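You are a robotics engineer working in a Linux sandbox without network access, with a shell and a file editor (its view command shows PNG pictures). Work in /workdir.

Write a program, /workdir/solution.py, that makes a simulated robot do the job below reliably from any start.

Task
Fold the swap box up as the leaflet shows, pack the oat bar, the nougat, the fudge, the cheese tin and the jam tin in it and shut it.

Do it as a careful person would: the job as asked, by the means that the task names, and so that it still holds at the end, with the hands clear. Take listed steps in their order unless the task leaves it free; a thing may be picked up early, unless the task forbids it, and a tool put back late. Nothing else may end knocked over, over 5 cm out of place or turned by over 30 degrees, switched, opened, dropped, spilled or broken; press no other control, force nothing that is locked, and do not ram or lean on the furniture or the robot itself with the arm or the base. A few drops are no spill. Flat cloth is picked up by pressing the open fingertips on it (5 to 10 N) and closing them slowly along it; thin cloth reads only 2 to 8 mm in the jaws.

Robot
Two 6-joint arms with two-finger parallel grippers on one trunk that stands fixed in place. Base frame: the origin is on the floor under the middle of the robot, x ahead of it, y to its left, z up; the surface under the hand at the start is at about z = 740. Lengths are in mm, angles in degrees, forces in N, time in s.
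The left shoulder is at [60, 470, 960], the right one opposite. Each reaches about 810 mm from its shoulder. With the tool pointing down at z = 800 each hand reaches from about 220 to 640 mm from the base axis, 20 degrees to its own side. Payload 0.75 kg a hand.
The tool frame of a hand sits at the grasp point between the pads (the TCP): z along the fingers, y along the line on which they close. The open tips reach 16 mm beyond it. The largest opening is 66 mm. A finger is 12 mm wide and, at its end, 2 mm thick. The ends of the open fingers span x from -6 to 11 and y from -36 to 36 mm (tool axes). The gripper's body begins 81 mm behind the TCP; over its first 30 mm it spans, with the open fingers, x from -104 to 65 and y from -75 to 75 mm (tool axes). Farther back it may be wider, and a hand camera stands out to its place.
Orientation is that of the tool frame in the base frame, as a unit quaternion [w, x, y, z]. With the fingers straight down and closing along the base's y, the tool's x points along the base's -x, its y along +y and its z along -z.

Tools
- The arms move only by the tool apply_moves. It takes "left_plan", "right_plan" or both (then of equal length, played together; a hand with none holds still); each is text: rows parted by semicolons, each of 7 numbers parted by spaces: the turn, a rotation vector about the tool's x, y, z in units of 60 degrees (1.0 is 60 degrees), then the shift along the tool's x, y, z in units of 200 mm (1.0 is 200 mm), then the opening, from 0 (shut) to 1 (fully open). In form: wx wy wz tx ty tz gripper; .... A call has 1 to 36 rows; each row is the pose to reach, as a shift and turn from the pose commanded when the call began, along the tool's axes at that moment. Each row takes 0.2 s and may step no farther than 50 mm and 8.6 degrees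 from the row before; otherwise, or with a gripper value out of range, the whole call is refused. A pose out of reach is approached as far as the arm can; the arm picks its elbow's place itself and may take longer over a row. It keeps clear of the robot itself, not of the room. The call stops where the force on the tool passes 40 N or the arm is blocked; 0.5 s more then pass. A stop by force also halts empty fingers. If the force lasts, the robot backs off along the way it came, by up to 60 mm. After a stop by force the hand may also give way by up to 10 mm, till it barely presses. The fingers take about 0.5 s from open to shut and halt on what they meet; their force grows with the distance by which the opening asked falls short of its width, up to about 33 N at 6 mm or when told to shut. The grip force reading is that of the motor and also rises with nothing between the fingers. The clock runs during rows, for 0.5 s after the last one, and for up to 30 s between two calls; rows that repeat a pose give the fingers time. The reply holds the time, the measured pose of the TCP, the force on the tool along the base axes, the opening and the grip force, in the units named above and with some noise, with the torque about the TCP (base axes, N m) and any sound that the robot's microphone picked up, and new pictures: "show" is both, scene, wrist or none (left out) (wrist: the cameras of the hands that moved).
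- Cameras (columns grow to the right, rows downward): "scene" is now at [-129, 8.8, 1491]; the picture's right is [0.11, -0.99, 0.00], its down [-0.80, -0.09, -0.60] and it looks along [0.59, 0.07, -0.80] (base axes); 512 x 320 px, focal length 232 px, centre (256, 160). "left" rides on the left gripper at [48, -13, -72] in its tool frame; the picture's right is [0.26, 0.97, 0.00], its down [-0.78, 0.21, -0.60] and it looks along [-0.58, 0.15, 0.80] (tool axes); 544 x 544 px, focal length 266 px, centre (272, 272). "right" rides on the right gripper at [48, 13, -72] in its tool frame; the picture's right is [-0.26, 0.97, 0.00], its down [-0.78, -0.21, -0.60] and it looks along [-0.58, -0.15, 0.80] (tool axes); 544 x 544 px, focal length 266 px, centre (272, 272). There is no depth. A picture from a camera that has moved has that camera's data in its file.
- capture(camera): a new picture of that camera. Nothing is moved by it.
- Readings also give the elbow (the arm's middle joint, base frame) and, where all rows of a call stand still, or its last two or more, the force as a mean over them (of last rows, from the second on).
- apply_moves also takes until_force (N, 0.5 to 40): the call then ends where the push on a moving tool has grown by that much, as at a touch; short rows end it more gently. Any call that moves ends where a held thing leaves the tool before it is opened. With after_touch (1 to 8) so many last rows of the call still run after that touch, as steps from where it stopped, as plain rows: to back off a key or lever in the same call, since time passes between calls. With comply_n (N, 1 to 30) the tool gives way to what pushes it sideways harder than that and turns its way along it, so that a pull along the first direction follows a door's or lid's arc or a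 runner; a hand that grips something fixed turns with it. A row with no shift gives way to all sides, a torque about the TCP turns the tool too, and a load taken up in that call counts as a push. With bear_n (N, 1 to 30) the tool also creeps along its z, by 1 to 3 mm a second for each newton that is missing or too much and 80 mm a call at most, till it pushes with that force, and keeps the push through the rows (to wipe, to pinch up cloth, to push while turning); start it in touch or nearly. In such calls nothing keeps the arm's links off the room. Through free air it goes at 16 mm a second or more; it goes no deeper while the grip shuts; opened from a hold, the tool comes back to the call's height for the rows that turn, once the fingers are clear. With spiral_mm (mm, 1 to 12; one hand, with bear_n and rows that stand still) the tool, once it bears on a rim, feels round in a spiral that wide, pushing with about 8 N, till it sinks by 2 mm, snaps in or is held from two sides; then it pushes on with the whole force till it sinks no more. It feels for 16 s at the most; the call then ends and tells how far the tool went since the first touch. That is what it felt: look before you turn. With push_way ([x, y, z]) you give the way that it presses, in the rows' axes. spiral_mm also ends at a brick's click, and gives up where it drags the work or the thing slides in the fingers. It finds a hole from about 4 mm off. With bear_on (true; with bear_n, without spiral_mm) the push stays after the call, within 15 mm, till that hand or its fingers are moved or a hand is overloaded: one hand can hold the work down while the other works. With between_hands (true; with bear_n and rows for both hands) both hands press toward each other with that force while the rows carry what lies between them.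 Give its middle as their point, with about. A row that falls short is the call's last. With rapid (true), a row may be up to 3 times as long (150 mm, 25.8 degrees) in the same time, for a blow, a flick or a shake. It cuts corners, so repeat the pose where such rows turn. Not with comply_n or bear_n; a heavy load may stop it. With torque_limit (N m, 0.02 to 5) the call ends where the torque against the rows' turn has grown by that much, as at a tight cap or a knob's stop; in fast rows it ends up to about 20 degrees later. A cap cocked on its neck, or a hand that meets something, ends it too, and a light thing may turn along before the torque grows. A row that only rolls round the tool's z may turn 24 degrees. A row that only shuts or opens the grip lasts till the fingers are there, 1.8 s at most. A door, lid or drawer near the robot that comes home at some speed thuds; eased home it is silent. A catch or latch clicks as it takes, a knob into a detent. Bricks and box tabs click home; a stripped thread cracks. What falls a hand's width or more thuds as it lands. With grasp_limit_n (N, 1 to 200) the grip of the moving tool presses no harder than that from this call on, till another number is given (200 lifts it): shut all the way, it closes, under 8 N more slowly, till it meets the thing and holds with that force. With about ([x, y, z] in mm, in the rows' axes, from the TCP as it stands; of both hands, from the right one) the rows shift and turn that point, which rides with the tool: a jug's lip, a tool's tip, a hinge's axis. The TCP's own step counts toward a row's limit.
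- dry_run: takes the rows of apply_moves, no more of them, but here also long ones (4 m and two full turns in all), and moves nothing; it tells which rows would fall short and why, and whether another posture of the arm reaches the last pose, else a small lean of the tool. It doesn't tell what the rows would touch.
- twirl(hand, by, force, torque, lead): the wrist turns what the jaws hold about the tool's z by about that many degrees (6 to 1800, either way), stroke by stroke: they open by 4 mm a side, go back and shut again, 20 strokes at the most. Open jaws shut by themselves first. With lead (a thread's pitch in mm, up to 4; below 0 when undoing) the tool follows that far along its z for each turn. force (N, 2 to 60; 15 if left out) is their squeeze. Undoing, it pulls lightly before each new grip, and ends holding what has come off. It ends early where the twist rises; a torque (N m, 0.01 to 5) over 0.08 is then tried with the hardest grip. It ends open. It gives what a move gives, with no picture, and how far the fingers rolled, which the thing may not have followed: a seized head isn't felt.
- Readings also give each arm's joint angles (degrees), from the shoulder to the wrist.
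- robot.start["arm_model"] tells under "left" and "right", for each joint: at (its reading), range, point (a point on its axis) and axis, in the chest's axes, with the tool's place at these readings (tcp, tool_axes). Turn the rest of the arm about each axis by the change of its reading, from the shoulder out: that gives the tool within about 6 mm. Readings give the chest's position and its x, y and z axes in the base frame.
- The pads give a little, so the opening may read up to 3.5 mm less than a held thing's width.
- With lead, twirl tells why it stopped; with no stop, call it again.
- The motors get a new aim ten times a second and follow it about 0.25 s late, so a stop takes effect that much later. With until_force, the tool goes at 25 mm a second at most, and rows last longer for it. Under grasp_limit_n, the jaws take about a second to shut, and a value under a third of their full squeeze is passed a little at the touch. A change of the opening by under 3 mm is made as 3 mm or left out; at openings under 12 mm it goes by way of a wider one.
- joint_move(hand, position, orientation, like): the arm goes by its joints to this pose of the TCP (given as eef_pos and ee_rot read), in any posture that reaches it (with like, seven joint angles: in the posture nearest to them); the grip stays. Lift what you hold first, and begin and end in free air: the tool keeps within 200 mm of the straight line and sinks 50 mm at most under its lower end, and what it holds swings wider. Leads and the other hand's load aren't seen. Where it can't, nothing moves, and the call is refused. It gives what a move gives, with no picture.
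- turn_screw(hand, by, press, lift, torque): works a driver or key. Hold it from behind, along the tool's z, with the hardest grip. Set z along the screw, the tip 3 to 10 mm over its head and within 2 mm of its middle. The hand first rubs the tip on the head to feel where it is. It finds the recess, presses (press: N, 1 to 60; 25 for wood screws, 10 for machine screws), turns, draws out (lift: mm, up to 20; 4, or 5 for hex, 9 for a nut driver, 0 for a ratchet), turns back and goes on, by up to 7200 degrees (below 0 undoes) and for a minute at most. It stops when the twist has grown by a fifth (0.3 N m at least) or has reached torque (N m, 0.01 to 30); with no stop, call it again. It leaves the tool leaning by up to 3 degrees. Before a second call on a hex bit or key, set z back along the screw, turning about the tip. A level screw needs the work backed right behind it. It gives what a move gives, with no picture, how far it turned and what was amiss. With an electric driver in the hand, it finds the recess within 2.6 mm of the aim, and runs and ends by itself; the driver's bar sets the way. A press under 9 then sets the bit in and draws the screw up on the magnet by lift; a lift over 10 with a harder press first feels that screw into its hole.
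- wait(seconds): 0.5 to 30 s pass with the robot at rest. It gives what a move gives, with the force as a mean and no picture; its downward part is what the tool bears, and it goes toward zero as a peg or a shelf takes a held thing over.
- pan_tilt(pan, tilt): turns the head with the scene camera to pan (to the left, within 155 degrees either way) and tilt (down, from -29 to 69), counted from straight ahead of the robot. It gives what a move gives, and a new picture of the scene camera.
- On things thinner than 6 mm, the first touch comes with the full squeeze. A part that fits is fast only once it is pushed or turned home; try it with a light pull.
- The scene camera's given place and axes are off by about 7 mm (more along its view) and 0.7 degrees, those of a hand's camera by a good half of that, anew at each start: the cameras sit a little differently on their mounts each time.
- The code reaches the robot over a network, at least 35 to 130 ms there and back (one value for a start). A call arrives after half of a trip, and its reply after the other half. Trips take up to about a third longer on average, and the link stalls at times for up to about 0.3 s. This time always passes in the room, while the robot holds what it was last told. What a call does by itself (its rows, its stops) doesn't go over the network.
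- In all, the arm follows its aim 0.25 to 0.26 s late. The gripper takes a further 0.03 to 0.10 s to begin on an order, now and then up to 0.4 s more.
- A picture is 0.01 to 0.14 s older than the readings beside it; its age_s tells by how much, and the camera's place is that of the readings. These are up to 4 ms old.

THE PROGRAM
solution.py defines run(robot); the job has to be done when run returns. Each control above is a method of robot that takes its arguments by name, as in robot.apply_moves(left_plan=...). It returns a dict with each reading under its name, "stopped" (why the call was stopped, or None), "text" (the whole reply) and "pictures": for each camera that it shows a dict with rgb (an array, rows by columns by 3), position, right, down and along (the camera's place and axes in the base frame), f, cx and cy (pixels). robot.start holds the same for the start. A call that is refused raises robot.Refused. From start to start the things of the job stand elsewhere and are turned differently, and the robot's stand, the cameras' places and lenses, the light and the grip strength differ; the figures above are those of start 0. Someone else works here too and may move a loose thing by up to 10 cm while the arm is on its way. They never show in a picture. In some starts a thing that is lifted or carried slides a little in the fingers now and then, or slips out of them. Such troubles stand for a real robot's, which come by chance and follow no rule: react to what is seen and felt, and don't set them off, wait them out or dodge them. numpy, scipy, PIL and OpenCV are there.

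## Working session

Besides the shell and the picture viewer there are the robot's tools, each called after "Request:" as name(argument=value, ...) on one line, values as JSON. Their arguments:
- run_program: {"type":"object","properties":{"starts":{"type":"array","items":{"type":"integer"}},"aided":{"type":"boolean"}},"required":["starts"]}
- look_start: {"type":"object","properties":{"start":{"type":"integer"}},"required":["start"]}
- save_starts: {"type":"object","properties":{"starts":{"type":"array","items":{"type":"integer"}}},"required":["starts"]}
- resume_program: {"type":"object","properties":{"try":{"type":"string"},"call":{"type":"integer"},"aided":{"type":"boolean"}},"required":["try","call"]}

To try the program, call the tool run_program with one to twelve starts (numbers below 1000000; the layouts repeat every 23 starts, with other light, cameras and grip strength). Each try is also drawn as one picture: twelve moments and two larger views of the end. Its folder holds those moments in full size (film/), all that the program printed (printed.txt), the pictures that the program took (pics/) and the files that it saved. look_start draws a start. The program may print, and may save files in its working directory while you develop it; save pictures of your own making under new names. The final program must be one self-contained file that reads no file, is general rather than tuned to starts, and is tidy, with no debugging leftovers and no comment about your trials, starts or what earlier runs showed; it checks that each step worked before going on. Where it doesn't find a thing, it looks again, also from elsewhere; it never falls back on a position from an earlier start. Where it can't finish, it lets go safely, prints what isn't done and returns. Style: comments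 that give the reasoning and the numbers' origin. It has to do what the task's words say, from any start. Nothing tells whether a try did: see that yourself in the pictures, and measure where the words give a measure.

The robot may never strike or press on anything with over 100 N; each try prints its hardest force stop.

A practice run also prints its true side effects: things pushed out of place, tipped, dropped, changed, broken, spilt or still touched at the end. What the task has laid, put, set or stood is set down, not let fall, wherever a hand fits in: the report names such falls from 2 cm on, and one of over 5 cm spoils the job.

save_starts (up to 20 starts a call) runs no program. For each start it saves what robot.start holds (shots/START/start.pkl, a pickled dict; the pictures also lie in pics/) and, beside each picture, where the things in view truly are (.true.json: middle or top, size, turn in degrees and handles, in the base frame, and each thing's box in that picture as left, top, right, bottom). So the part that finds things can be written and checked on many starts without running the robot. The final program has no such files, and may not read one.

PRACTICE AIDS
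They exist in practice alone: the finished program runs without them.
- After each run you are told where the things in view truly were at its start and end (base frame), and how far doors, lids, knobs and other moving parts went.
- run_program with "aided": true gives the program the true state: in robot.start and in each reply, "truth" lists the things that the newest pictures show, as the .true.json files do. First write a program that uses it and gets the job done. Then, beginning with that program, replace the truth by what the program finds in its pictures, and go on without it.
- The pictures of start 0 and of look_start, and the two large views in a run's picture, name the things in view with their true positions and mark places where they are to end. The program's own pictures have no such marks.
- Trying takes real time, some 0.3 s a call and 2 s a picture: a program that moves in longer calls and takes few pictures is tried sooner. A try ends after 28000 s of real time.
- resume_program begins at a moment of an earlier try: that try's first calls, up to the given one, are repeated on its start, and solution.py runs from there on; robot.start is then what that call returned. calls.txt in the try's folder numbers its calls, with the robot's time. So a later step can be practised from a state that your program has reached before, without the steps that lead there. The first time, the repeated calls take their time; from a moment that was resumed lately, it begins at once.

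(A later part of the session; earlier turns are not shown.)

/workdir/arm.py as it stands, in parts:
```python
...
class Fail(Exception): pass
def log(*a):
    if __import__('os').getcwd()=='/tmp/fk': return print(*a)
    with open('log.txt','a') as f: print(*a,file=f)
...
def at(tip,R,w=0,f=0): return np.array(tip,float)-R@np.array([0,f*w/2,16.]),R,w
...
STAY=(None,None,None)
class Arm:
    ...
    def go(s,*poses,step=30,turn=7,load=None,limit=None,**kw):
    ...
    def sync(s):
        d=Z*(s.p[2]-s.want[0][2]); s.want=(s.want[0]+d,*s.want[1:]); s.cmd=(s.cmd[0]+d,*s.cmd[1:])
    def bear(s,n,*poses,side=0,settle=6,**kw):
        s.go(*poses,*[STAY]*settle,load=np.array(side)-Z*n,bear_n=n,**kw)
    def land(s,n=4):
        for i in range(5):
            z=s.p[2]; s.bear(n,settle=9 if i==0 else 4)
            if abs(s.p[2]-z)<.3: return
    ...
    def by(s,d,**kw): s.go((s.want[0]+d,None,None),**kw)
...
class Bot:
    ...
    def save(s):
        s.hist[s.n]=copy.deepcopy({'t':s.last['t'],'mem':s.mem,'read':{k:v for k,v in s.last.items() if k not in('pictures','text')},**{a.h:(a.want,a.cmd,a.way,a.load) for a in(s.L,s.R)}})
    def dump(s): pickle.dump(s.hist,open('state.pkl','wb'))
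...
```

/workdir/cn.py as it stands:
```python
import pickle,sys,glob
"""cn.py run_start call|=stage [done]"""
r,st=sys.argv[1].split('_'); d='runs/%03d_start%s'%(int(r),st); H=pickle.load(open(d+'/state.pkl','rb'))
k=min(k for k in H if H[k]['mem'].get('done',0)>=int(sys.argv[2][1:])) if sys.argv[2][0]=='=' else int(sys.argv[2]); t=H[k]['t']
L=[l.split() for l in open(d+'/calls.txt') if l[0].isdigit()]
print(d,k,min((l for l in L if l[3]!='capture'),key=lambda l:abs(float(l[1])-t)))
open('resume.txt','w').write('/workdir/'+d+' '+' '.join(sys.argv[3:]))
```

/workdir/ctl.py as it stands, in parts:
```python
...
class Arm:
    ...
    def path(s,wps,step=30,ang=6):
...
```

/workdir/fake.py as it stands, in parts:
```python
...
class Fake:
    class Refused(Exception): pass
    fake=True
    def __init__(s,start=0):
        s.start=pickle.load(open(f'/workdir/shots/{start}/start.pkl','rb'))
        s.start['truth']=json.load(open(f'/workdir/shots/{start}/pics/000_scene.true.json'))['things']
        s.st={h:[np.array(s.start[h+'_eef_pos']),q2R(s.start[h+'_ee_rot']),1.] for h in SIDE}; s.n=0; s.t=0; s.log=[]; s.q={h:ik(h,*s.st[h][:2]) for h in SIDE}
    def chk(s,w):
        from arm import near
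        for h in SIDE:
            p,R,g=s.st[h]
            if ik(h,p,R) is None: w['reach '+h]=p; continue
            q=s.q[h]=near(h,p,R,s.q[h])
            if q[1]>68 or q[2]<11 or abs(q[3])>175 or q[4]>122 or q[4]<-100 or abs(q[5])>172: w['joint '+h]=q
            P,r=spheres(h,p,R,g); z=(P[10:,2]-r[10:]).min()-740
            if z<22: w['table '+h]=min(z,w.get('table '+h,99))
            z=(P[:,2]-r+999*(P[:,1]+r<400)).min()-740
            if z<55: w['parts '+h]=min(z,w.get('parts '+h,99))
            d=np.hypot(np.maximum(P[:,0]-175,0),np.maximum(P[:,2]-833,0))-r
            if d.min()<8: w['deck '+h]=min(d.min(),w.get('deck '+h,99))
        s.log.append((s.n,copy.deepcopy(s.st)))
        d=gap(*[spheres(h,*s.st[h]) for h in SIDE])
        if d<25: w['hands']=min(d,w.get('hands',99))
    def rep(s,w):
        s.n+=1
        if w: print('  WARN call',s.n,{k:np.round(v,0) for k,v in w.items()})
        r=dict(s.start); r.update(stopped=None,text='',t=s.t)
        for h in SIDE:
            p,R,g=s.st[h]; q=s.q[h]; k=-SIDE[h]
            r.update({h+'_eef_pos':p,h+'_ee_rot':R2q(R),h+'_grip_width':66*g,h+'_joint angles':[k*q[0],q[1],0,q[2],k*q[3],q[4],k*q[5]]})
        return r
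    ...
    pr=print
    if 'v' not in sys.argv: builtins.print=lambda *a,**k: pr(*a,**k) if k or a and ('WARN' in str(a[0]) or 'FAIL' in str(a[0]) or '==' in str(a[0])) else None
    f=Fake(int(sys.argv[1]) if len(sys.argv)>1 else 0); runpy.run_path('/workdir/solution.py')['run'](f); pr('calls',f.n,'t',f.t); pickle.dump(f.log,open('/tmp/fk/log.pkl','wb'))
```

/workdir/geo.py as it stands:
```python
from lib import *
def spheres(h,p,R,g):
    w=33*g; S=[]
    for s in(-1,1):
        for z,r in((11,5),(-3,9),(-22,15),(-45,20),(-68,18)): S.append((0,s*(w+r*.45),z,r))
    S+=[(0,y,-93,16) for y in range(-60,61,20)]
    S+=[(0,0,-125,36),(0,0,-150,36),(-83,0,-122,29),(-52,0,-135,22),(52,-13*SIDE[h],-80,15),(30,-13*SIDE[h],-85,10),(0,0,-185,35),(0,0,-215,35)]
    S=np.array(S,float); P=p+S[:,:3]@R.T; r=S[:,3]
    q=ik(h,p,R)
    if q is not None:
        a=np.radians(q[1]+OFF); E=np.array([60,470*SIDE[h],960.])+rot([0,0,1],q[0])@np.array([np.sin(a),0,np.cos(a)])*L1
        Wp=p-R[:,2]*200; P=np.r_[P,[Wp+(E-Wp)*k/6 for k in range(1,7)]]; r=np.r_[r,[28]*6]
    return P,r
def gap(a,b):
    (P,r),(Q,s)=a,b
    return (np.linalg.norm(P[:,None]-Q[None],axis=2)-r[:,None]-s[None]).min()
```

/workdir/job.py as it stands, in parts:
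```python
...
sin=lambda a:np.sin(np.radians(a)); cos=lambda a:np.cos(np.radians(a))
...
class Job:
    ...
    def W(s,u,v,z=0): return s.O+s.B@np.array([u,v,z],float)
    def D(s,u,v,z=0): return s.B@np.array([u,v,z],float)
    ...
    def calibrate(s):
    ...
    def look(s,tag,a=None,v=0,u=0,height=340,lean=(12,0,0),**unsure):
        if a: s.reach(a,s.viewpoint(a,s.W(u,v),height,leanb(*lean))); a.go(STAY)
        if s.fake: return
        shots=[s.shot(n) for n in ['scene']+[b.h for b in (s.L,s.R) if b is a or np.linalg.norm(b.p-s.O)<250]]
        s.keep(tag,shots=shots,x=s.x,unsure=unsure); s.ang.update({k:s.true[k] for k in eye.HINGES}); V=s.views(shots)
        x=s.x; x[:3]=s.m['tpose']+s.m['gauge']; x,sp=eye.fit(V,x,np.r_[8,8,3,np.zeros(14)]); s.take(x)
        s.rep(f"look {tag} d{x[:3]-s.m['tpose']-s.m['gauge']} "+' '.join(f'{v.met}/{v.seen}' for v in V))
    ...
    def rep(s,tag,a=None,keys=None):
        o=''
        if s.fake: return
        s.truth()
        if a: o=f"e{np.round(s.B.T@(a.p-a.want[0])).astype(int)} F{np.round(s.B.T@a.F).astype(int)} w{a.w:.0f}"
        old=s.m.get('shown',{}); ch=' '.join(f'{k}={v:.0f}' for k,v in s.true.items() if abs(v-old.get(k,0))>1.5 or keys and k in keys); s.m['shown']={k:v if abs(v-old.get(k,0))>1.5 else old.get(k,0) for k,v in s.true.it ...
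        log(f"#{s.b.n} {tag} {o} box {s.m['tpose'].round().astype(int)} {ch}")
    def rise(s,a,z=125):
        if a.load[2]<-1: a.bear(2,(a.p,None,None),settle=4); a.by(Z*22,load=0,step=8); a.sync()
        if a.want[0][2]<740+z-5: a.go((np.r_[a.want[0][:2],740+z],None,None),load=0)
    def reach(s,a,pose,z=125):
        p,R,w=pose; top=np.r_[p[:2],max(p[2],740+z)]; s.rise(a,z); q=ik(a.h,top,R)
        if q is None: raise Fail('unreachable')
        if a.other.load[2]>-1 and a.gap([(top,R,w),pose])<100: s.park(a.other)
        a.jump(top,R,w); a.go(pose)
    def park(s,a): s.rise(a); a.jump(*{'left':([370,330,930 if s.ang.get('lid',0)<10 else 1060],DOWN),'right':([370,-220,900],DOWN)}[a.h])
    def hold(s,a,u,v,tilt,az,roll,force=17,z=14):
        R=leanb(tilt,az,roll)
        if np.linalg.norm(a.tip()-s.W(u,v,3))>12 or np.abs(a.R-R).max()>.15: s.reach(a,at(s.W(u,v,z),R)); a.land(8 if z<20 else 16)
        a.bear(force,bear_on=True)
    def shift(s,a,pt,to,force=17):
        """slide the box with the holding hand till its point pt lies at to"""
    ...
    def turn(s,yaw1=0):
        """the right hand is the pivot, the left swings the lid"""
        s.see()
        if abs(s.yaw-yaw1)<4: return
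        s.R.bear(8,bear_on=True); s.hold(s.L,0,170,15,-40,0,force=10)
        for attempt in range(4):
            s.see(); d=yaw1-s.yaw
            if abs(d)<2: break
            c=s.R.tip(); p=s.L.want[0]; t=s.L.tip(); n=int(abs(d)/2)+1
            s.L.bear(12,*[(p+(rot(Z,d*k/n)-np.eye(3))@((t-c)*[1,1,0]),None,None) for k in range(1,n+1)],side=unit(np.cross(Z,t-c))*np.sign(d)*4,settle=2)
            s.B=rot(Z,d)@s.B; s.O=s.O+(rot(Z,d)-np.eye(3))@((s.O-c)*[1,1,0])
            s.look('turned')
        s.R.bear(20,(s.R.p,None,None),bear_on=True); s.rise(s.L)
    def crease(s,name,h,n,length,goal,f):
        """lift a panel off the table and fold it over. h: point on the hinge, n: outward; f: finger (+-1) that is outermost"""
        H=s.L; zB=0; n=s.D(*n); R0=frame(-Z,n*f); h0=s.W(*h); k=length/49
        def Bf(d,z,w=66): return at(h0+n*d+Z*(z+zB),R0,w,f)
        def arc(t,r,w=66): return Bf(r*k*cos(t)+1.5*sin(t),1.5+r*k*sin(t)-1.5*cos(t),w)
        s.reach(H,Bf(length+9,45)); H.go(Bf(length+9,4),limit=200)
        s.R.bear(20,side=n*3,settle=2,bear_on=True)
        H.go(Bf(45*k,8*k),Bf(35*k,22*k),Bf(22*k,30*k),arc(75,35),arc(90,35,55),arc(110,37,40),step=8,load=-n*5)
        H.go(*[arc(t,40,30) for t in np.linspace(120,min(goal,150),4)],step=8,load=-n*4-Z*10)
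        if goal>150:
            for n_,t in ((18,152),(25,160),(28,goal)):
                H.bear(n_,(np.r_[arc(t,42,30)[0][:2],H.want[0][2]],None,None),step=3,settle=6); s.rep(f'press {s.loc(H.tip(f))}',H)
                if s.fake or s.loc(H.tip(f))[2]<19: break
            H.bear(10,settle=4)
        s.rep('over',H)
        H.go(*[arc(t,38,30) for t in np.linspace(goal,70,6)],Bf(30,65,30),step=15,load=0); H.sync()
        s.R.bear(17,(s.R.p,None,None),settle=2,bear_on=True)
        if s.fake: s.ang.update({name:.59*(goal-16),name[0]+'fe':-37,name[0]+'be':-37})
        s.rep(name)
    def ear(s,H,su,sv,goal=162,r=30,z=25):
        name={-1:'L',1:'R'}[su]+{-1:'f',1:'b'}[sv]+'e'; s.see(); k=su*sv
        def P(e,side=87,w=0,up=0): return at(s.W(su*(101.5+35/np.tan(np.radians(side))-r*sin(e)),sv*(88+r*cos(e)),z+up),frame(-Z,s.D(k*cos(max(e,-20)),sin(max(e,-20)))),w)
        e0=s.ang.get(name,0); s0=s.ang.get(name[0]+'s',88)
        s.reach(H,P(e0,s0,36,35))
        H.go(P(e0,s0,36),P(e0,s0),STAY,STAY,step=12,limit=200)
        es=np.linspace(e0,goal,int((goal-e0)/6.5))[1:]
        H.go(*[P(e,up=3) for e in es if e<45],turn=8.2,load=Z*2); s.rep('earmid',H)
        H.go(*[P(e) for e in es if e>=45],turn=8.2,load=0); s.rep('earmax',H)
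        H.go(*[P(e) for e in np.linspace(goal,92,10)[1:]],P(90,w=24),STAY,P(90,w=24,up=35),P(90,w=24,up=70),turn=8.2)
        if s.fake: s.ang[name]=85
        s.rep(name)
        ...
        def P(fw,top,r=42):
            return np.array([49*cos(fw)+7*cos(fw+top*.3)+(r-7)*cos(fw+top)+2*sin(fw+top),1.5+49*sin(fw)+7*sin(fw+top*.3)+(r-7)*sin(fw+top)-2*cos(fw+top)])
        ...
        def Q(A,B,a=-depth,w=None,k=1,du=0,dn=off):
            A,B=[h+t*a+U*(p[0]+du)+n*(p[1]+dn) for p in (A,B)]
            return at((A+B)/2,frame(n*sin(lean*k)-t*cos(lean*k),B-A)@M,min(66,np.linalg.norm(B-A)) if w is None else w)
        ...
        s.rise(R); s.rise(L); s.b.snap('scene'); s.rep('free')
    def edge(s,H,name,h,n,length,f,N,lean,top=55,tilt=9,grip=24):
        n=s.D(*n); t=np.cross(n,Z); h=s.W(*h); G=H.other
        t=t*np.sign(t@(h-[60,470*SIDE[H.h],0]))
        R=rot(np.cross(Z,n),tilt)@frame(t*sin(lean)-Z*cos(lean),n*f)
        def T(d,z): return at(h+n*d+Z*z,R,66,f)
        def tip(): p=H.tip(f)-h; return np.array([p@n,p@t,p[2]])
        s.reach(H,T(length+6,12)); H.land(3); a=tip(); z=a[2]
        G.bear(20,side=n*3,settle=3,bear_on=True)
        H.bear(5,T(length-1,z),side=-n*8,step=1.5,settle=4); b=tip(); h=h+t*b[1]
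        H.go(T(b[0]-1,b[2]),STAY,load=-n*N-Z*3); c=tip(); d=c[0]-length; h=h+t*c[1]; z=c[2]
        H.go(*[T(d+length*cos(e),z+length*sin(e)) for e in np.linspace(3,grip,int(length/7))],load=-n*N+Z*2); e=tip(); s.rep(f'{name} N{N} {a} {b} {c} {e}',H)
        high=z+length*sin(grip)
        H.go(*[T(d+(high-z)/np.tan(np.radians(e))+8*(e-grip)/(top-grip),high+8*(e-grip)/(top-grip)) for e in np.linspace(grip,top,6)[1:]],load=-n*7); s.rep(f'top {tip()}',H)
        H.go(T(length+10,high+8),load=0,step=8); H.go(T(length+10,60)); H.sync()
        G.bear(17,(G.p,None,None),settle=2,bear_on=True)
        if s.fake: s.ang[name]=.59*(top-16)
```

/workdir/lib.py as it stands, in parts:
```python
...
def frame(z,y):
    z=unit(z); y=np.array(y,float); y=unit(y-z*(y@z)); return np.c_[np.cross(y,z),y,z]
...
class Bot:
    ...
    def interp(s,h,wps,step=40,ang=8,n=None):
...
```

```bash
cd /workdir
python3 - <<'EOF'
s=open('/workdir/job.py').read()
a=s.index("    def edge(s,H")
s=s[:a]+'''    def finger(s,H,h,n,f,lean):
        """poses of the open hand's outer finger beside the hinge through h"""
        n=s.D(*n); t=np.cross(n,Z); h=s.W(*h); t=t*np.sign(t@(h-[60,470*SIDE[H.h],0]))
        R=frame(t*sin(lean)-Z*cos(lean),n*f)
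        def T(d,z,tilt=8,w=66,along=0): return at(h+n*d+Z*z+t*along,rot(np.cross(Z,n),tilt)@R,w,f)
        def tip(): p=H.tip(f)-h; return np.array([p@n,p[2],p@t])
        return n,T,tip
    def edge(s,H,name,h,n,length,f,N,lean,top=33):
        G=H.other; n,T,tip=s.finger(H,h,n,f,lean)
        s.reach(H,T(length+6,12)); H.land(3); a=tip()
        G.bear(18,side=n*3,settle=3,bear_on=True)
        H.bear(5,T(length-1,a[1]),side=-n*8,step=1.5,settle=4); d,z,t=b=tip()
        H.go(*[T(d,z+k,along=t) for k in (0,0,0,.3,.6,.9,1.2,1.5,2,2.5,3)],load=-n*8)
        if N>9: G.bear(18,side=n*(N-5),settle=3,bear_on=True)
        H.go(*[STAY]*4,load=-n*N); d,_,t=c=tip(); g=G.tip(); got=0
        for lo,hi in ((5,top*.55),(top*.6,top*.8),(top*.85,top)):
            H.go(*[T(d-length+length*cos(e),z+length*sin(e),along=t) for e in np.linspace(lo,hi,int((hi-lo)*length/90)+2)],load=-n*N+Z*3.5*49/length)
            e=tip(); r=np.hypot(e[0]-d+length-(G.tip()-g)@n,e[1]-z); s.rep(f'{name} N{N} '+(f'{a} {b} {c} ' if lo==5 else '')+f'{e} r{r:.0f}',H)
            if r<length-9: break
            got=np.degrees(np.arcsin((e[1]-z)/length))
        G.bear(17,side=n*3,settle=1,bear_on=True)
        H.go(T(length+8,tip()[1]+4),load=0,step=4); H.go(T(length+8,50)); H.sync()
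        G.bear(17,(G.p,None,None),settle=2,bear_on=True)
        s.ang[name]=max(s.ang[name],.59*(got-16)); return got
'''
a=s.index("    def crease(s"); b=s.index("    def ear(s")
s=s[:a]+'''    def crease(s,name,h,n,f,lean,goal=163):
        H=s.L; n,T,tip=s.finger(H,h,n,f,lean); e0=s.ang[name]; low=5*sin(lean)
        def arc(t,r,w=66): return T(r*cos(t)+1.5*sin(t),low+1.5+r*sin(t)-1.5*cos(t),0,w)
        s.reach(H,T(55,12,15)); H.land(3); z=tip()[1]
        s.R.bear(18,side=n*3,settle=2,bear_on=True)
        c=min(12,49*sin(e0)); H.go(T(49*cos(e0),z+49*sin(e0)-c+1,15),STAY,STAY,load=-n*7,step=2); s.rep(f'met {tip()}',H)
        H.go(*[T(49*cos(e),z+49*sin(e)-np.interp(e,(30,65),(c,14)),np.interp(e,(40,75),(15,0))) for e in np.arange(e0+3,66,4)],load=-n*7+Z*2); s.rep(f'up {tip()}',H)
        H.go(arc(75,35),arc(90,35,55),arc(110,37,40),step=8,load=-n*5)
        H.go(*[arc(t,40,30) for t in np.linspace(120,150,4)],step=8,load=-n*4-Z*10)
        for n_,t in ((16,152),(21,160),(25,goal)):
            H.bear(n_,(np.r_[arc(t,42,30)[0][:2],H.want[0][2]],None,None),step=3,settle=6); d,z,_=tip(); got=np.degrees(np.arctan2(z-low-1.5,d))+2; s.rep(f'press {tip()} {got:.0f}',H)
            if s.fake or got>goal-3: break
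        H.bear(10,settle=4)
        H.go(*[arc(t,38,30) for t in np.linspace(goal,70,6)],T(30,65,0,30),step=15,load=0); H.sync()
        s.R.bear(17,(s.R.p,None,None),settle=2,bear_on=True)
        s.ang.update({name:.59*(goal-16),name[0]+'fe':-37,name[0]+'be':-37})
'''+s[b:]
s=s.replace("s.hold(s.L,0,170,15,-40,0,force=10)","s.hold(s.L,0,170,15,-40,0,force=8)").replace("t=s.L.tip(); n=int(abs(d)/2)+1\n            s.L.bear(12,","t=s.L.tip(); n=int(abs(d))+1\n            s.L.bear(9,").replace("s.R.bear(20,(s.R.p,None,None),bear_on=True); s.rise(s.L)","s.R.bear(17,(s.R.p,None,None),bear_on=True); s.rise(s.L)")
s=s.replace("    def hold(s,a","""    def recover(s):
        for a in sorted((s.L,s.R),key=lambda a:-a.p[2]):
            for attempt in range(3):
                try:
                    if a.p[2]<850 and (a is s.L or a.w>3 or a.tip()[2]>752): a.go((None,None,max(a.w,30))); a.by(-a.R[:,2]*25,step=8); s.rise(a)
                    break
                except Fail: pass
    def hold(s,a""")
open('/workdir/job.py','w').write(s)
EOF
cat > solution.py <<'EOF'
import sys,os; sys.path.insert(0,'/workdir')
from job import *
def run(robot):
    j=Job(robot); L,R=j.L,j.R
    H1=(R,0,-58,40,90,-45); H2=(L,5,-20,30,-92,-50); H3=(R,0,45,32,75,0)
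    def s1(): j.calibrate()
    def s2(): j.hold(*H1); j.look('held'); j.shift(R,(0,0),(406,128)); j.turn()
    def side(su):
        k={-1:'Ls',1:'Rs'}[su]
        for i in range(4):
            j.hold(*H1); j.shift(R,(0,0),({-1:406,1:395}[su],128)); j.look('pre',L)
            if j.ang[k]>70: break
            if j.ang[k]<4:
                got=j.edge(L,k,(su*101.5,-20),(su,0),49,-su,12+i,{-1:10,1:27}[su]); j.look('lifted',L,**{k:(0,30)})
                if got<22: continue
            j.crease(k,(su*101.5,35),(su,0),-su,{-1:10,1:18}[su]); j.look('side',L,**{k:(0,100),k[0]+'fe':(-60,10),k[0]+'be':(-60,10)})
            if j.ang[k]>70 or j.fake: break
        else: raise Fail('lift')
    def s3(): side(-1)
    def s4(): side(1)
    try:
      for k,f in enumerate([s1,s2,s3,s4],1):
        if j.m.get('done',0)>=k: continue
        for attempt in range(3):
            try: f(); break
            except Fail as e:
                print('FAIL',k,e,'@',j.b.n); log('FAIL',k,e)
                if attempt==2 or str(e)!='stopped': return
                j.recover()
        j.m['done']=k; j.b.save(); log('==',k,'@',j.b.n)
    finally: j.b.dump(); print({k:round(v) for k,v in j.true.items() if abs(v)>2})
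EOF
python3 - <<'EOF'
s=open('/workdir/fake.py').read()
s=s.replace("        if d<25: w['hands']=min(d,w.get('hands',99))","        if d<15 and d<w.get('hands',[99])[0]:\n            (P,r),(Q,t)=[spheres(h,*s.st[h]) for h in SIDE]; D=np.linalg.norm(P[:,None]-Q[None],axis=2)-r[:,None]-t[None]; w['hands']=[d,*np.unravel_index(D.argmin(),D.shape)]")
open('/workdir/fake.py','w').write(s)
EOF
python3 fake.py 0;python3 fake.py 11
```

```text
== 1 @ 36
== 2 @ 58
  WARN call 87 {'hands': array([13., 21., 19.])}
  WARN call 117 {'hands': array([12., 21., 19.])}
  WARN call 147 {'hands': array([12., 21., 19.])}
  WARN call 177 {'hands': array([13., 21., 19.])}
FAIL 3 lift @ 183
FAIL 3 lift
calls 183 t 315.99999999999363
== 1 @ 36
== 2 @ 57
  WARN call 86 {'hands': array([13., 21., 19.])}
  WARN call 88 {'hands': array([14., 21., 19.])}
  WARN call 116 {'hands': array([12., 21., 19.])}
  WARN call 146 {'hands': array([12., 21., 19.])}
  WARN call 176 {'hands': array([13., 21., 19.])}
FAIL 3 lift @ 182
FAIL 3 lift
calls 182 t 319.29999999999353
```

```bash
cd /workdir; sed -i 's/        s.ang\[name\]=max(s.ang\[name\],.59\*(got-16)); return got/        if s.fake: got=top\n&/' job.py; for rolls in "-45,45" "-70,70" "-90,-90"; do sed -i "s/j.hold(\*H1); j.shift(R,(0,0),({-1/j.hold(*H1[:5],ROLL[su>0]); j.shift(R,(0,0),({-1/; /^ROLL/d" solution.py; sed -i "2a ROLL=($rolls)" solution.py; echo $rolls; python3 fake.py 0; done
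```

```text
-45,45
== 1 @ 36
== 2 @ 58
  WARN call 87 {'hands': array([13., 21., 19.])}
WARN LIMIT 94 left [ -58.4   19.8  128.3   26.    16.5 -171. ]
  WARN call 95 {'joint left': array([ -58.,   21.,  129.,   29.,   15., -174.]), 'deck left': np.float64(5.0)}
WARN LIMIT 95 left [ -58.4   19.9  128.4   26.    16.6 -171. ]
  WARN call 96 {'joint left': array([ -58.,   21.,  129.,   29.,   15., -174.]), 'deck left': np.float64(4.0)}
WARN LIMIT 96 left [ -58.4   21.6  128.4   28.6   15.1 -173.7]
  WARN call 97 {'joint left': array([ -58.,   21.,  129.,   29.,   15., -174.]), 'deck left': np.float64(4.0)}
  WARN call 98 {'joint left': array([ -58.,   21.,  129.,   29.,   15., -174.]), 'deck left': np.float64(4.0)}
WARN LIMIT 98 left [ -55.1   21.5  126.7   26.6   15.8 -170.5]
  WARN call 99 {'joint left': array([ -56.,   21.,  128.,   28.,   15., -172.])}
== 3 @ 110
  WARN call 138 {'hands': array([-0., 21., 19.])}
  WARN call 139 {'hands': array([-21.,  21.,  19.])}
  WARN call 140 {'hands': array([-22.,  21.,  19.])}
== 4 @ 163
calls 163 t 289.1999999999946
-70,70
== 1 @ 36
== 2 @ 58
WARN LIMIT 94 left [ -58.4   19.8  128.3   26.    16.5 -171. ]
  WARN call 95 {'joint left': array([ -58.,   21.,  129.,   29.,   15., -174.]), 'deck left': np.float64(5.0)}
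WARN LIMIT 95 left [ -58.4   19.9  128.4   26.    16.6 -171. ]
  WARN call 96 {'joint left': array([ -58.,   21.,  129.,   29.,   15., -174.]), 'deck left': np.float64(4.0)}
WARN LIMIT 96 left [ -58.4   21.6  128.4   28.6   15.1 -173.7]
  WARN call 97 {'joint left': array([ -58.,   21.,  129.,   29.,   15., -174.]), 'deck left': np.float64(4.0)}
  WARN call 98 {'joint left': array([ -58.,   21.,  129.,   29.,   15., -174.]), 'deck left': np.float64(4.0)}
WARN LIMIT 98 left [ -55.1   21.5  126.7   26.6   15.8 -170.5]
  WARN call 99 {'joint left': array([ -56.,   21.,  128.,   28.,   15., -172.])}
== 3 @ 110
  WARN call 138 {'hands': array([7., 5., 7.])}
  WARN call 139 {'hands': array([-5.,  6.,  8.])}
  WARN call 140 {'hands': array([-14.,   5.,   7.])}
== 4 @ 163
calls 163 t 290.9999999999945
-90,-90
== 1 @ 36
== 2 @ 58
  WARN call 83 {'hands': array([11., 21., 10.])}
  WARN call 84 {'hands': array([11., 21., 10.])}
  WARN call 85 {'hands': array([15., 21., 10.])}
WARN LIMIT 88 right [  51.7   53.    77.3   54.2   29.2 -172.5]
WARN LIMIT 94 left [ -58.4   19.8  128.3   26.    16.5 -171. ]
  WARN call 95 {'joint left': array([ -58.,   21.,  129.,   29.,   15., -174.]), 'deck left': np.float64(5.0)}
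WARN LIMIT 95 left [ -58.4   19.9  128.4   26.    16.6 -171. ]
  WARN call 96 {'joint left': array([ -58.,   21.,  129.,   29.,   15., -174.]), 'deck left': np.float64(4.0)}
WARN LIMIT 96 left [ -58.4   21.6  128.4   28.6   15.1 -173.7]
  WARN call 97 {'joint left': array([ -58.,   21.,  129.,   29.,   15., -174.]), 'deck left': np.float64(4.0)}
WARN LIMIT 97 right [  53.2   53.2   77.4   54.2   29.4 -172.5]
  WARN call 98 {'joint left': array([ -58.,   21.,  129.,   29.,   15., -174.]), 'deck left': np.float64(4.0)}
WARN LIMIT 98 left [ -55.1   21.5  126.7   26.6   15.8 -170.5]
  WARN call 99 {'joint left': array([ -56.,   21.,  128.,   28.,   15., -172.])}
WARN LIMIT 105 right [  53.8   50.5   82.8   58.7   26.1 -175.9]
  WARN call 106 {'joint right': array([  54.,   48.,   84.,   58.,   26., -175.])}
  WARN call 107 {'joint right': array([  54.,   48.,   84.,   58.,   26., -175.])}
  WARN call 108 {'joint right': array([  54.,   48.,   84.,   58.,   26., -175.])}
  WARN call 109 {'joint right': array([  54.,   48.,   84.,   58.,   26., -175.])}
  WARN call 110 {'joint right': array([  54.,   48.,   84.,   58.,   26., -175.])}
== 3 @ 110
WARN LIMIT 110 right [  54.1   46.3   85.8   62.9   24.9 -179.8]
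  WARN call 111 {'joint right': array([  54.,   48.,   86.,   68.,   24., -185.])}
WARN LIMIT 111 right [  54.1   43.1   86.3   58.5   26.5 -174.8]
  WARN call 112 {'joint right': array([  54.,   45.,   87.,   63.,   25., -180.])}
  WARN call 113 {'joint right': array([  54.,   41.,   88.,   57.,   27., -174.])}
WARN LIMIT 120 right [  52.4   53.    73.8   52.5   31.3 -170.9]
  WARN call 121 {'joint right': array([  53.,   53.,   75.,   54.,   30., -173.])}
WARN LIMIT 121 right [  50.    55.5   70.6   50.7   34.  -170.8]
WARN LIMIT 123 right [  50.5   52.8   73.9   52.6   30.8 -171.1]
  WARN call 124 {'joint right': array([  51.,   53.,   75.,   54.,   30., -173.])}
WARN LIMIT 124 right [  50.5   54.4   74.3   52.3   30.9 -171.1]
  WARN call 125 {'joint right': array([  51.,   53.,   75.,   53.,   30., -172.])}
WARN LIMIT 132 right [  49.    54.5   74.3   52.2   30.7 -171. ]
WARN LIMIT 135 right [  46.9   54.4   74.2   52.1   30.4 -171. ]
  WARN call 138 {'hands': array([-8., 21., 10.])}
WARN LIMIT 138 right [  49.    54.3   74.3   52.2   30.7 -171. ]
  WARN call 139 {'hands': array([-3.,  6.,  3.])}
  WARN call 140 {'hands': array([-14.,   5.,   2.])}
WARN LIMIT 141 right [  48.6   52.9   77.4   54.7   31.1 -175.1]
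  WARN call 142 {'joint right': array([  49.,   51.,   79.,   54.,   31., -174.])}
  WARN call 143 {'joint right': array([  49.,   51.,   79.,   54.,   31., -174.])}
  WARN call 144 {'joint right': array([  49.,   51.,   79.,   54.,   31., -174.])}
  WARN call 145 {'joint right': array([  49.,   51.,   79.,   54.,   31., -174.])}
  WARN call 146 {'joint right': array([  49.,   51.,   79.,   54.,   31., -174.])}
  WARN call 147 {'joint right': array([  49.,   51.,   79.,   54.,   31., -174.])}
  WARN call 148 {'joint right': array([  49.,   51.,   79.,   54.,   31., -174.])}
  WARN call 149 {'joint right': array([  49.,   51.,   79.,   54.,   31., -174.])}
  WARN call 150 {'joint right': array([  49.,   51.,   79.,   54.,   31., -174.])}
WARN LIMIT 150 right [  47.1   53.    77.4   54.6   30.8 -175.1]
  WARN call 151 {'joint right': array([  47.,   51.,   79.,   54.,   31., -174.])}
  WARN call 152 {'joint right': array([  47.,   51.,   79.,   54.,   31., -174.])}
  WARN call 153 {'joint right': array([  47.,   51.,   79.,   54.,   31., -174.])}
  WARN call 154 {'joint right': array([  47.,   51.,   79.,   54.,   31., -174.])}
  WARN call 155 {'joint right': array([  47.,   51.,   79.,   54.,   31., -174.])}
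  WARN call 156 {'joint right': array([  47.,   51.,   79.,   54.,   31., -174.])}
  WARN call 157 {'joint right': array([  47.,   51.,   79.,   54.,   31., -174.])}
  WARN call 158 {'joint right': array([  47.,   51.,   79.,   54.,   31., -174.])}
WARN LIMIT 158 right [  46.7   51.4   80.6   57.2   31.6 -179.5]
  WARN call 159 {'joint right': array([  47.,   49.,   82.,   57.,   32., -179.])}
  WARN call 160 {'joint right': array([  47.,   49.,   82.,   57.,   32., -179.])}
  WARN call 161 {'joint right': array([  47.,   49.,   82.,   57.,   32., -179.])}
  WARN call 162 {'joint right': array([  47.,   49.,   82.,   57.,   32., -179.])}
  WARN call 163 {'joint right': array([  47.,   49.,   82.,   57.,   32., -179.])}
== 4 @ 163
calls 163 t 287.79999999999467
```

```bash
cd /workdir; python3 - <<'EOF'
s=open('fake.py').read()
s=s.replace("        if w: print('  WARN call',s.n,{k:np.round(v,0) for k,v in w.items()})","""        for k,v in w.items():
            if s.n-s.said.get(k,-99)>6: print('  WARN call',s.n,sys._getframe(4).f_code.co_name,k,np.round(v,0))
            s.said[k]=s.n""").replace("    fake=True","    fake=True; said={}")
s=s.replace("'WARN' in str(a[0]) or 'FAIL' in str(a[0]) or '==' in str(a[0])","'WARN c' in str(a[0]) or 'FAIL' in str(a[0])")
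open('fake.py','w').write(s)
s=open('job.py').read()
s=s.replace("T(55,12,15)","T(55,12,11)").replace("-c+1,15)","-c+1,11)").replace("(40,75),(15,0)","(40,75),(11,0)")
open('job.py','w').write(s)
s=open('solution.py').read()
s=s.replace("ROLL=(-90,-90)\n","").replace("j.hold(*H1[:5],ROLL[su>0])","j.hold(R,-8*su,-58,40,90,70*su)").replace("{-1:406,1:395}","{-1:412,1:395}").replace("(su*101.5,-20)","(su*101.5,-15)").replace("{-1:10,1:27}","{-1:0,1:27}").replace("{-1:10,1:18}","{-1:0,1:18}").replace("90,-45)","90,-70)").replace("(406,128)","(412,128)")
open('solution.py','w').write(s)
EOF
python3 fake.py 0;python3 fake.py 11
```

```text
  WARN call 85 edge hands [ 7. 21. 10.]
  WARN call 138 edge hands [6. 5. 6.]
calls 163 t 291.59999999999445
  WARN call 84 edge hands [ 7. 21. 10.]
  WARN call 137 edge hands [6. 5. 6.]
calls 162 t 295.09999999999434
```

Request:
run_program(starts=[2,3,11], aided=true)

```text
start 2: the program ran to its end; ended at 314 s after 223 calls; force stops 0; side effects: swap box is still touched; picture: runs/072_start2/film.png
truly, at the start (base frame, mm): swap box middle [411.0, 85.0, 741.0], turned -2.0 degrees; oat bar middle [289.0, -210.0, 749.0], turned -102.0 degrees; swap box inside top [411.0, 87.0, 743.0], turned -2.0 degrees; nougat middle [416.0, -238.0, 749.0], turned -116.0 degrees; fudge middle [505.0, -202.0, 748.0], turned -102.0 degrees; cheese tin middle [319.0, -335.0, 749.0], turned -100.0 degrees; jam tin middle [585.0, -281.0, 749.0], turned -76.0 degrees; swap box left side middle [285.0, 90.0, 741.0], turned to 0.0 degrees (shut 90.0, open 0.0); swap box front wall middle [407.0, -31.0, 741.0], turned to -0.0 degrees (shut 90.0, open 0.0); swap box left front ear middle [281.0, -28.0, 741.0], turned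 to -0.0 degrees (shut 90.0, open 0.0); swap box wall top middle [406.0, -59.0, 741.0], turned to -0.0 degrees (shut 90.0, open 0.0); swap box inner wall middle [405.0, -86.0, 741.0], turned to 0.0 degrees (shut 90.0, open 0.0); swap box left back ear middle [289.0, 205.0, 741.0], turned to 0.0 degrees (shut 90.0, open 0.0); swap box back wall middle [415.0, 201.0, 741.0], turned to -0.0 degrees (shut 90.0, open 0.0); swap box right side middle [537.0, 81.0, 741.0], turned to 0.0 degrees (shut 90.0, open 0.0); swap box right front ear middle [533.0, -37.0, 741.0], turned to -0.0 degrees (shut 90.0, open 0.0)
truly, at the end (base frame, mm): swap box middle [390.0, 140.0, 741.0], turned -7.0 degrees; oat bar middle [289.0, -210.0, 749.0], turned -102.0 degrees; swap box inside top [391.0, 141.0, 743.0], turned -7.0 degrees; nougat middle [416.0, -238.0, 749.0], turned -116.0 degrees; fudge middle [505.0, -202.0, 748.0], turned -102.0 degrees; cheese tin middle [319.0, -335.0, 749.0], turned -100.0 degrees; jam tin middle [585.0, -281.0, 749.0], turned -76.0 degrees; swap box front wall middle [376.0, 24.0, 742.0], turned to 0.1 degrees (shut 90.0, open 0.0); swap box wall top middle [372.0, -3.0, 742.0], turned to -0.0 degrees (shut 90.0, open 0.0); swap box inner wall middle [369.0, -31.0, 742.0], turned to -0.0 degrees (shut 90.0, open 0.0); swap box left front ear middle [258.0, 43.0, 766.0], turned to -35.6 degrees (shut 90.0, open 0.0); swap box left side middle [289.0, 152.0, 766.0], turned to 88.9 degrees (shut 90.0, open 0.0); swap box right side middle [493.0, 127.0, 766.0], turned to 85.6 degrees (shut 90.0, open 0.0); swap box right front ear middle [497.0, 14.0, 765.0], turned to -38.2 degrees (shut 90.0, open 0.0); swap box back wall middle [405.0, 255.0,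 742.0], turned to 0.1 degrees (shut 90.0, open 0.0); swap box left back ear middle [287.0, 264.0, 766.0], turned to -35.6 degrees (shut 90.0, open 0.0)
truly, parts that move: swap box left side turns from 90 (shut) to 0 (open) degrees: 0 at the start, 0 to 159.4 on the way, 88.9 at the end; swap box front wall turns from 90 (shut) to 0 (open) degrees: -0 at the start, -0 to 0.2 on the way, 0.1 at the end; swap box left front ear turns from 90 (shut) to 0 (open) degrees: -0 at the start, -73.1 to 0.1 on the way, -35.6 at the end; swap box wall top turns from 90 (shut) to 0 (open) degrees: -0 at the start, -0 to -0 on the way, -0 at the end; swap box inner wall turns from 90 (shut) to 0 (open) degrees: 0 at the start, 0 to 0 on the way, -0 at the end; swap box left back ear turns from 90 (shut) to 0 (open) degrees: 0 at the start, -73 to 0 on the way, -35.6 at the end; swap box back wall turns from 90 (shut) to 0 (open) degrees: -0 at the start, -0 to 0.1 on the way, 0.1 at the end; swap box right side turns from 90 (shut) to 0 (open) degrees: 0 at the start, 0 to 160.3 on the way, 85.6 at the end
{'Rs': 86, 'Ls': 89, 'Rbe': -75, 'Lbe': -36, 'Rfe': -38, 'Lfe': -36}

start 3: the program ran to its end; ended at 336 s after 251 calls; force stops 0; side effects: swap box is still touched; picture: runs/072_start3/film.png
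truly, at the start (base frame, mm): swap box middle [367.0, 98.0, 741.0], turned 4.0 degrees; oat bar middle [361.0, -179.0, 749.0], turned -107.0 degrees; swap box inside top [367.0, 100.0, 743.0], turned 4.0 degrees; nougat middle [462.0, -176.0, 749.0], turned -98.0 degrees; fudge middle [536.0, -118.0, 748.0], turned -63.0 degrees; cheese tin middle [328.0, -335.0, 749.0], turned -85.0 degrees; jam tin middle [451.0, -337.0, 749.0], turned -95.0 degrees; swap box front wall middle [375.0, -18.0, 741.0], turned to -0.0 degrees (shut 90.0, open 0.0); swap box wall top middle [377.0, -46.0, 741.0], turned to -0.0 degrees (shut 90.0, open 0.0); swap box left side middle [241.0, 89.0, 741.0], turned to 0.0 degrees (shut 90.0, open 0.0); swap box inner wall middle [379.0, -73.0, 741.0], turned to 0.0 degrees (shut 90.0, open 0.0); swap box left front ear middle [250.0, -28.0, 741.0], turned to -0.0 degrees (shut 90.0, open 0.0); swap box right side middle [493.0, 107.0, 741.0], turned to 0.0 degrees (shut 90.0, open 0.0); swap box right front ear middle [501.0, -10.0, 741.0], turned to -0.0 degrees (shut 90.0, open 0.0); swap box back wall middle [359.0, 214.0, 741.0], turned to -0.0 degrees (shut 90.0, open 0.0); swap box left back ear middle [233.0, 205.0, 741.0], turned to 0.0 degrees (shut 90.0, open 0.0)
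truly, at the end (base frame, mm): swap box middle [400.0, 130.0, 741.0], turned -3.0 degrees; oat bar middle [361.0, -179.0, 749.0], turned -107.0 degrees; swap box inside top [400.0, 131.0, 743.0], turned -3.0 degrees; nougat middle [462.0, -176.0, 749.0], turned -98.0 degrees; fudge middle [536.0, -118.0, 748.0], turned -63.0 degrees; cheese tin middle [328.0, -335.0, 749.0], turned -85.0 degrees; jam tin middle [451.0, -337.0, 749.0], turned -95.0 degrees; swap box front wall middle [393.0, 14.0, 742.0], turned to 0.1 degrees (shut 90.0, open 0.0); swap box wall top middle [391.0, -14.0, 742.0], turned to -0.0 degrees (shut 90.0, open 0.0); swap box inner wall middle [390.0, -42.0, 742.0], turned to -0.0 degrees (shut 90.0, open 0.0); swap box left front ear middle [274.0, 25.0, 766.0], turned to -35.5 degrees (shut 90.0, open 0.0); swap box left side middle [298.0, 136.0, 766.0], turned to 88.6 degrees (shut 90.0, open 0.0); swap box right side middle [501.0, 124.0, 766.0], turned to 90.4 degrees (shut 90.0, open 0.0); swap box right front ear middle [513.0, 13.0, 766.0], turned to -40.7 degrees (shut 90.0, open 0.0); swap box back wall middle [406.0, 246.0, 742.0], turned to 0.1 degrees (shut 90.0, open 0.0); swap box left back ear middle [288.0, 247.0, 766.0], turned to -35.5 degrees (shut 90.0, open 0.0)
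truly, parts that move: swap box front wall turns from 90 (shut) to 0 (open) degrees: -0 at the start, -0 to 0.2 on the way, 0.1 at the end; swap box wall top turns from 90 (shut) to 0 (open) degrees: -0 at the start, -0 to -0 on the way, -0 at the end; swap box left side turns from 90 (shut) to 0 (open) degrees: 0 at the start, 0 to 159.8 on the way, 88.6 at the end; swap box inner wall turns from 90 (shut) to 0 (open) degrees: 0 at the start, 0 to 0 on the way, -0 at the end; swap box left front ear turns from 90 (shut) to 0 (open) degrees: -0 at the start, -74.2 to -0 on the way, -35.5 at the end; swap box right side turns from 90 (shut) to 0 (open) degrees: 0 at the start, 0 to 161.1 on the way, 90.4 at the end; swap box right front ear turns from 90 (shut) to 0 (open) degrees: -0 at the start, -78.8 to 0.2 on the way, -40.7 at the end; swap box back wall turns from 90 (shut) to 0 (open) degrees: -0 at the start, -0.1 to 0.1 on the way, 0.1 at the end
{'Rs': 90, 'Ls': 89, 'Rbe': -79, 'Lbe': -36, 'Rfe': -41, 'Lfe': -36}

start 11: the program ran to its end; ended at 451 s after 324 calls; force stops 1, the hardest at 40 N; side effects: swap box is still touched; picture: runs/072_start11/film.png
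truly, at the start (base frame, mm): swap box middle [384.0, 97.0, 741.0], turned 32.0 degrees; oat bar middle [256.0, -239.0, 749.0], turned -86.0 degrees; swap box inside top [383.0, 98.0, 743.0], turned 32.0 degrees; nougat middle [423.0, -178.0, 749.0], turned -78.0 degrees; fudge middle [504.0, -129.0, 748.0], turned -76.0 degrees; cheese tin middle [292.0, -355.0, 749.0], turned -76.0 degrees; jam tin middle [400.0, -337.0, 749.0], turned -53.0 degrees; swap box left side middle [276.0, 31.0, 741.0], turned to 0.0 degrees (shut 90.0, open 0.0); swap box front wall middle [444.0, -2.0, 741.0], turned to -0.0 degrees (shut 90.0, open 0.0); swap box left front ear middle [338.0, -69.0, 741.0], turned to -0.0 degrees (shut 90.0, open 0.0); swap box wall top middle [459.0, -26.0, 741.0], turned to -0.0 degrees (shut 90.0, open 0.0); swap box inner wall middle [473.0, -49.0, 741.0], turned to -0.0 degrees (shut 90.0, open 0.0); swap box back wall middle [323.0, 196.0, 741.0], turned to -0.0 degrees (shut 90.0, open 0.0); swap box left back ear middle [216.0, 129.0, 741.0], turned to 0.0 degrees (shut 90.0, open 0.0); swap box right side middle [491.0, 163.0, 741.0], turned to 0.0 degrees (shut 90.0, open 0.0); swap box right front ear middle [552.0, 63.0, 741.0], turned to -0.0 degrees (shut 90.0, open 0.0)
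truly, at the end (base frame, mm): swap box middle [397.0, 133.0, 741.0], turned -13.0 degrees; oat bar middle [256.0, -239.0, 749.0], turned -86.0 degrees; swap box inside top [398.0, 135.0, 743.0], turned -13.0 degrees; nougat middle [423.0, -178.0, 749.0], turned -78.0 degrees; fudge middle [504.0, -129.0, 748.0], turned -76.0 degrees; cheese tin middle [292.0, -355.0, 749.0], turned -76.0 degrees; jam tin middle [400.0, -337.0, 749.0], turned -53.0 degrees; swap box front wall middle [370.0, 20.0, 742.0], turned to 0.1 degrees (shut 90.0, open 0.0); swap box wall top middle [364.0, -7.0, 742.0], turned to -0.0 degrees (shut 90.0, open 0.0); swap box inner wall middle [358.0, -34.0, 742.0], turned to -0.0 degrees (shut 90.0, open 0.0); swap box left front ear middle [254.0, 54.0, 766.0], turned to -39.9 degrees (shut 90.0, open 0.0); swap box left side middle [298.0, 157.0, 766.0], turned to 88.6 degrees (shut 90.0, open 0.0); swap box right front ear middle [490.0, -3.0, 765.0], turned to -38.9 degrees (shut 90.0, open 0.0); swap box right side middle [498.0, 109.0, 766.0], turned to 85.5 degrees (shut 90.0, open 0.0); swap box back wall middle [424.0, 246.0, 741.0], turned to 0.0 degrees (shut 90.0, open 0.0); swap box left back ear middle [306.0, 267.0, 766.0], turned to -39.8 degrees (shut 90.0, open 0.0)
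truly, parts that move: swap box left side turns from 90 (shut) to 0 (open) degrees: 0 at the start, 0 to 161 on the way, 88.6 at the end; swap box front wall turns from 90 (shut) to 0 (open) degrees: -0 at the start, -0 to 0.4 on the way, 0.1 at the end; swap box left front ear turns from 90 (shut) to 0 (open) degrees: -0 at the start, -78.1 to 0.1 on the way, -39.9 at the end; swap box wall top turns from 90 (shut) to 0 (open) degrees: -0 at the start, -0 to -0 on the way, -0 at the end; swap box inner wall turns from 90 (shut) to 0 (open) degrees: -0 at the start, -0 to -0 on the way, -0 at the end; swap box back wall turns from 90 (shut) to 0 (open) degrees: -0 at the start, -0.3 to 0.1 on the way, 0 at the end; swap box left back ear turns from 90 (shut) to 0 (open) degrees: 0 at the start, -78 to 0 on the way, -39.8 at the end; swap box right side turns from 90 (shut) to 0 (open) degrees: 0 at the start, 0 to 160.7 on the way, 85.5 at the end
FAIL 3 stopped @ 72
{'Rs': 86, 'Ls': 89, 'Rbe': -77, 'Lbe': -40, 'Rfe': -39, 'Lfe': -40}
```

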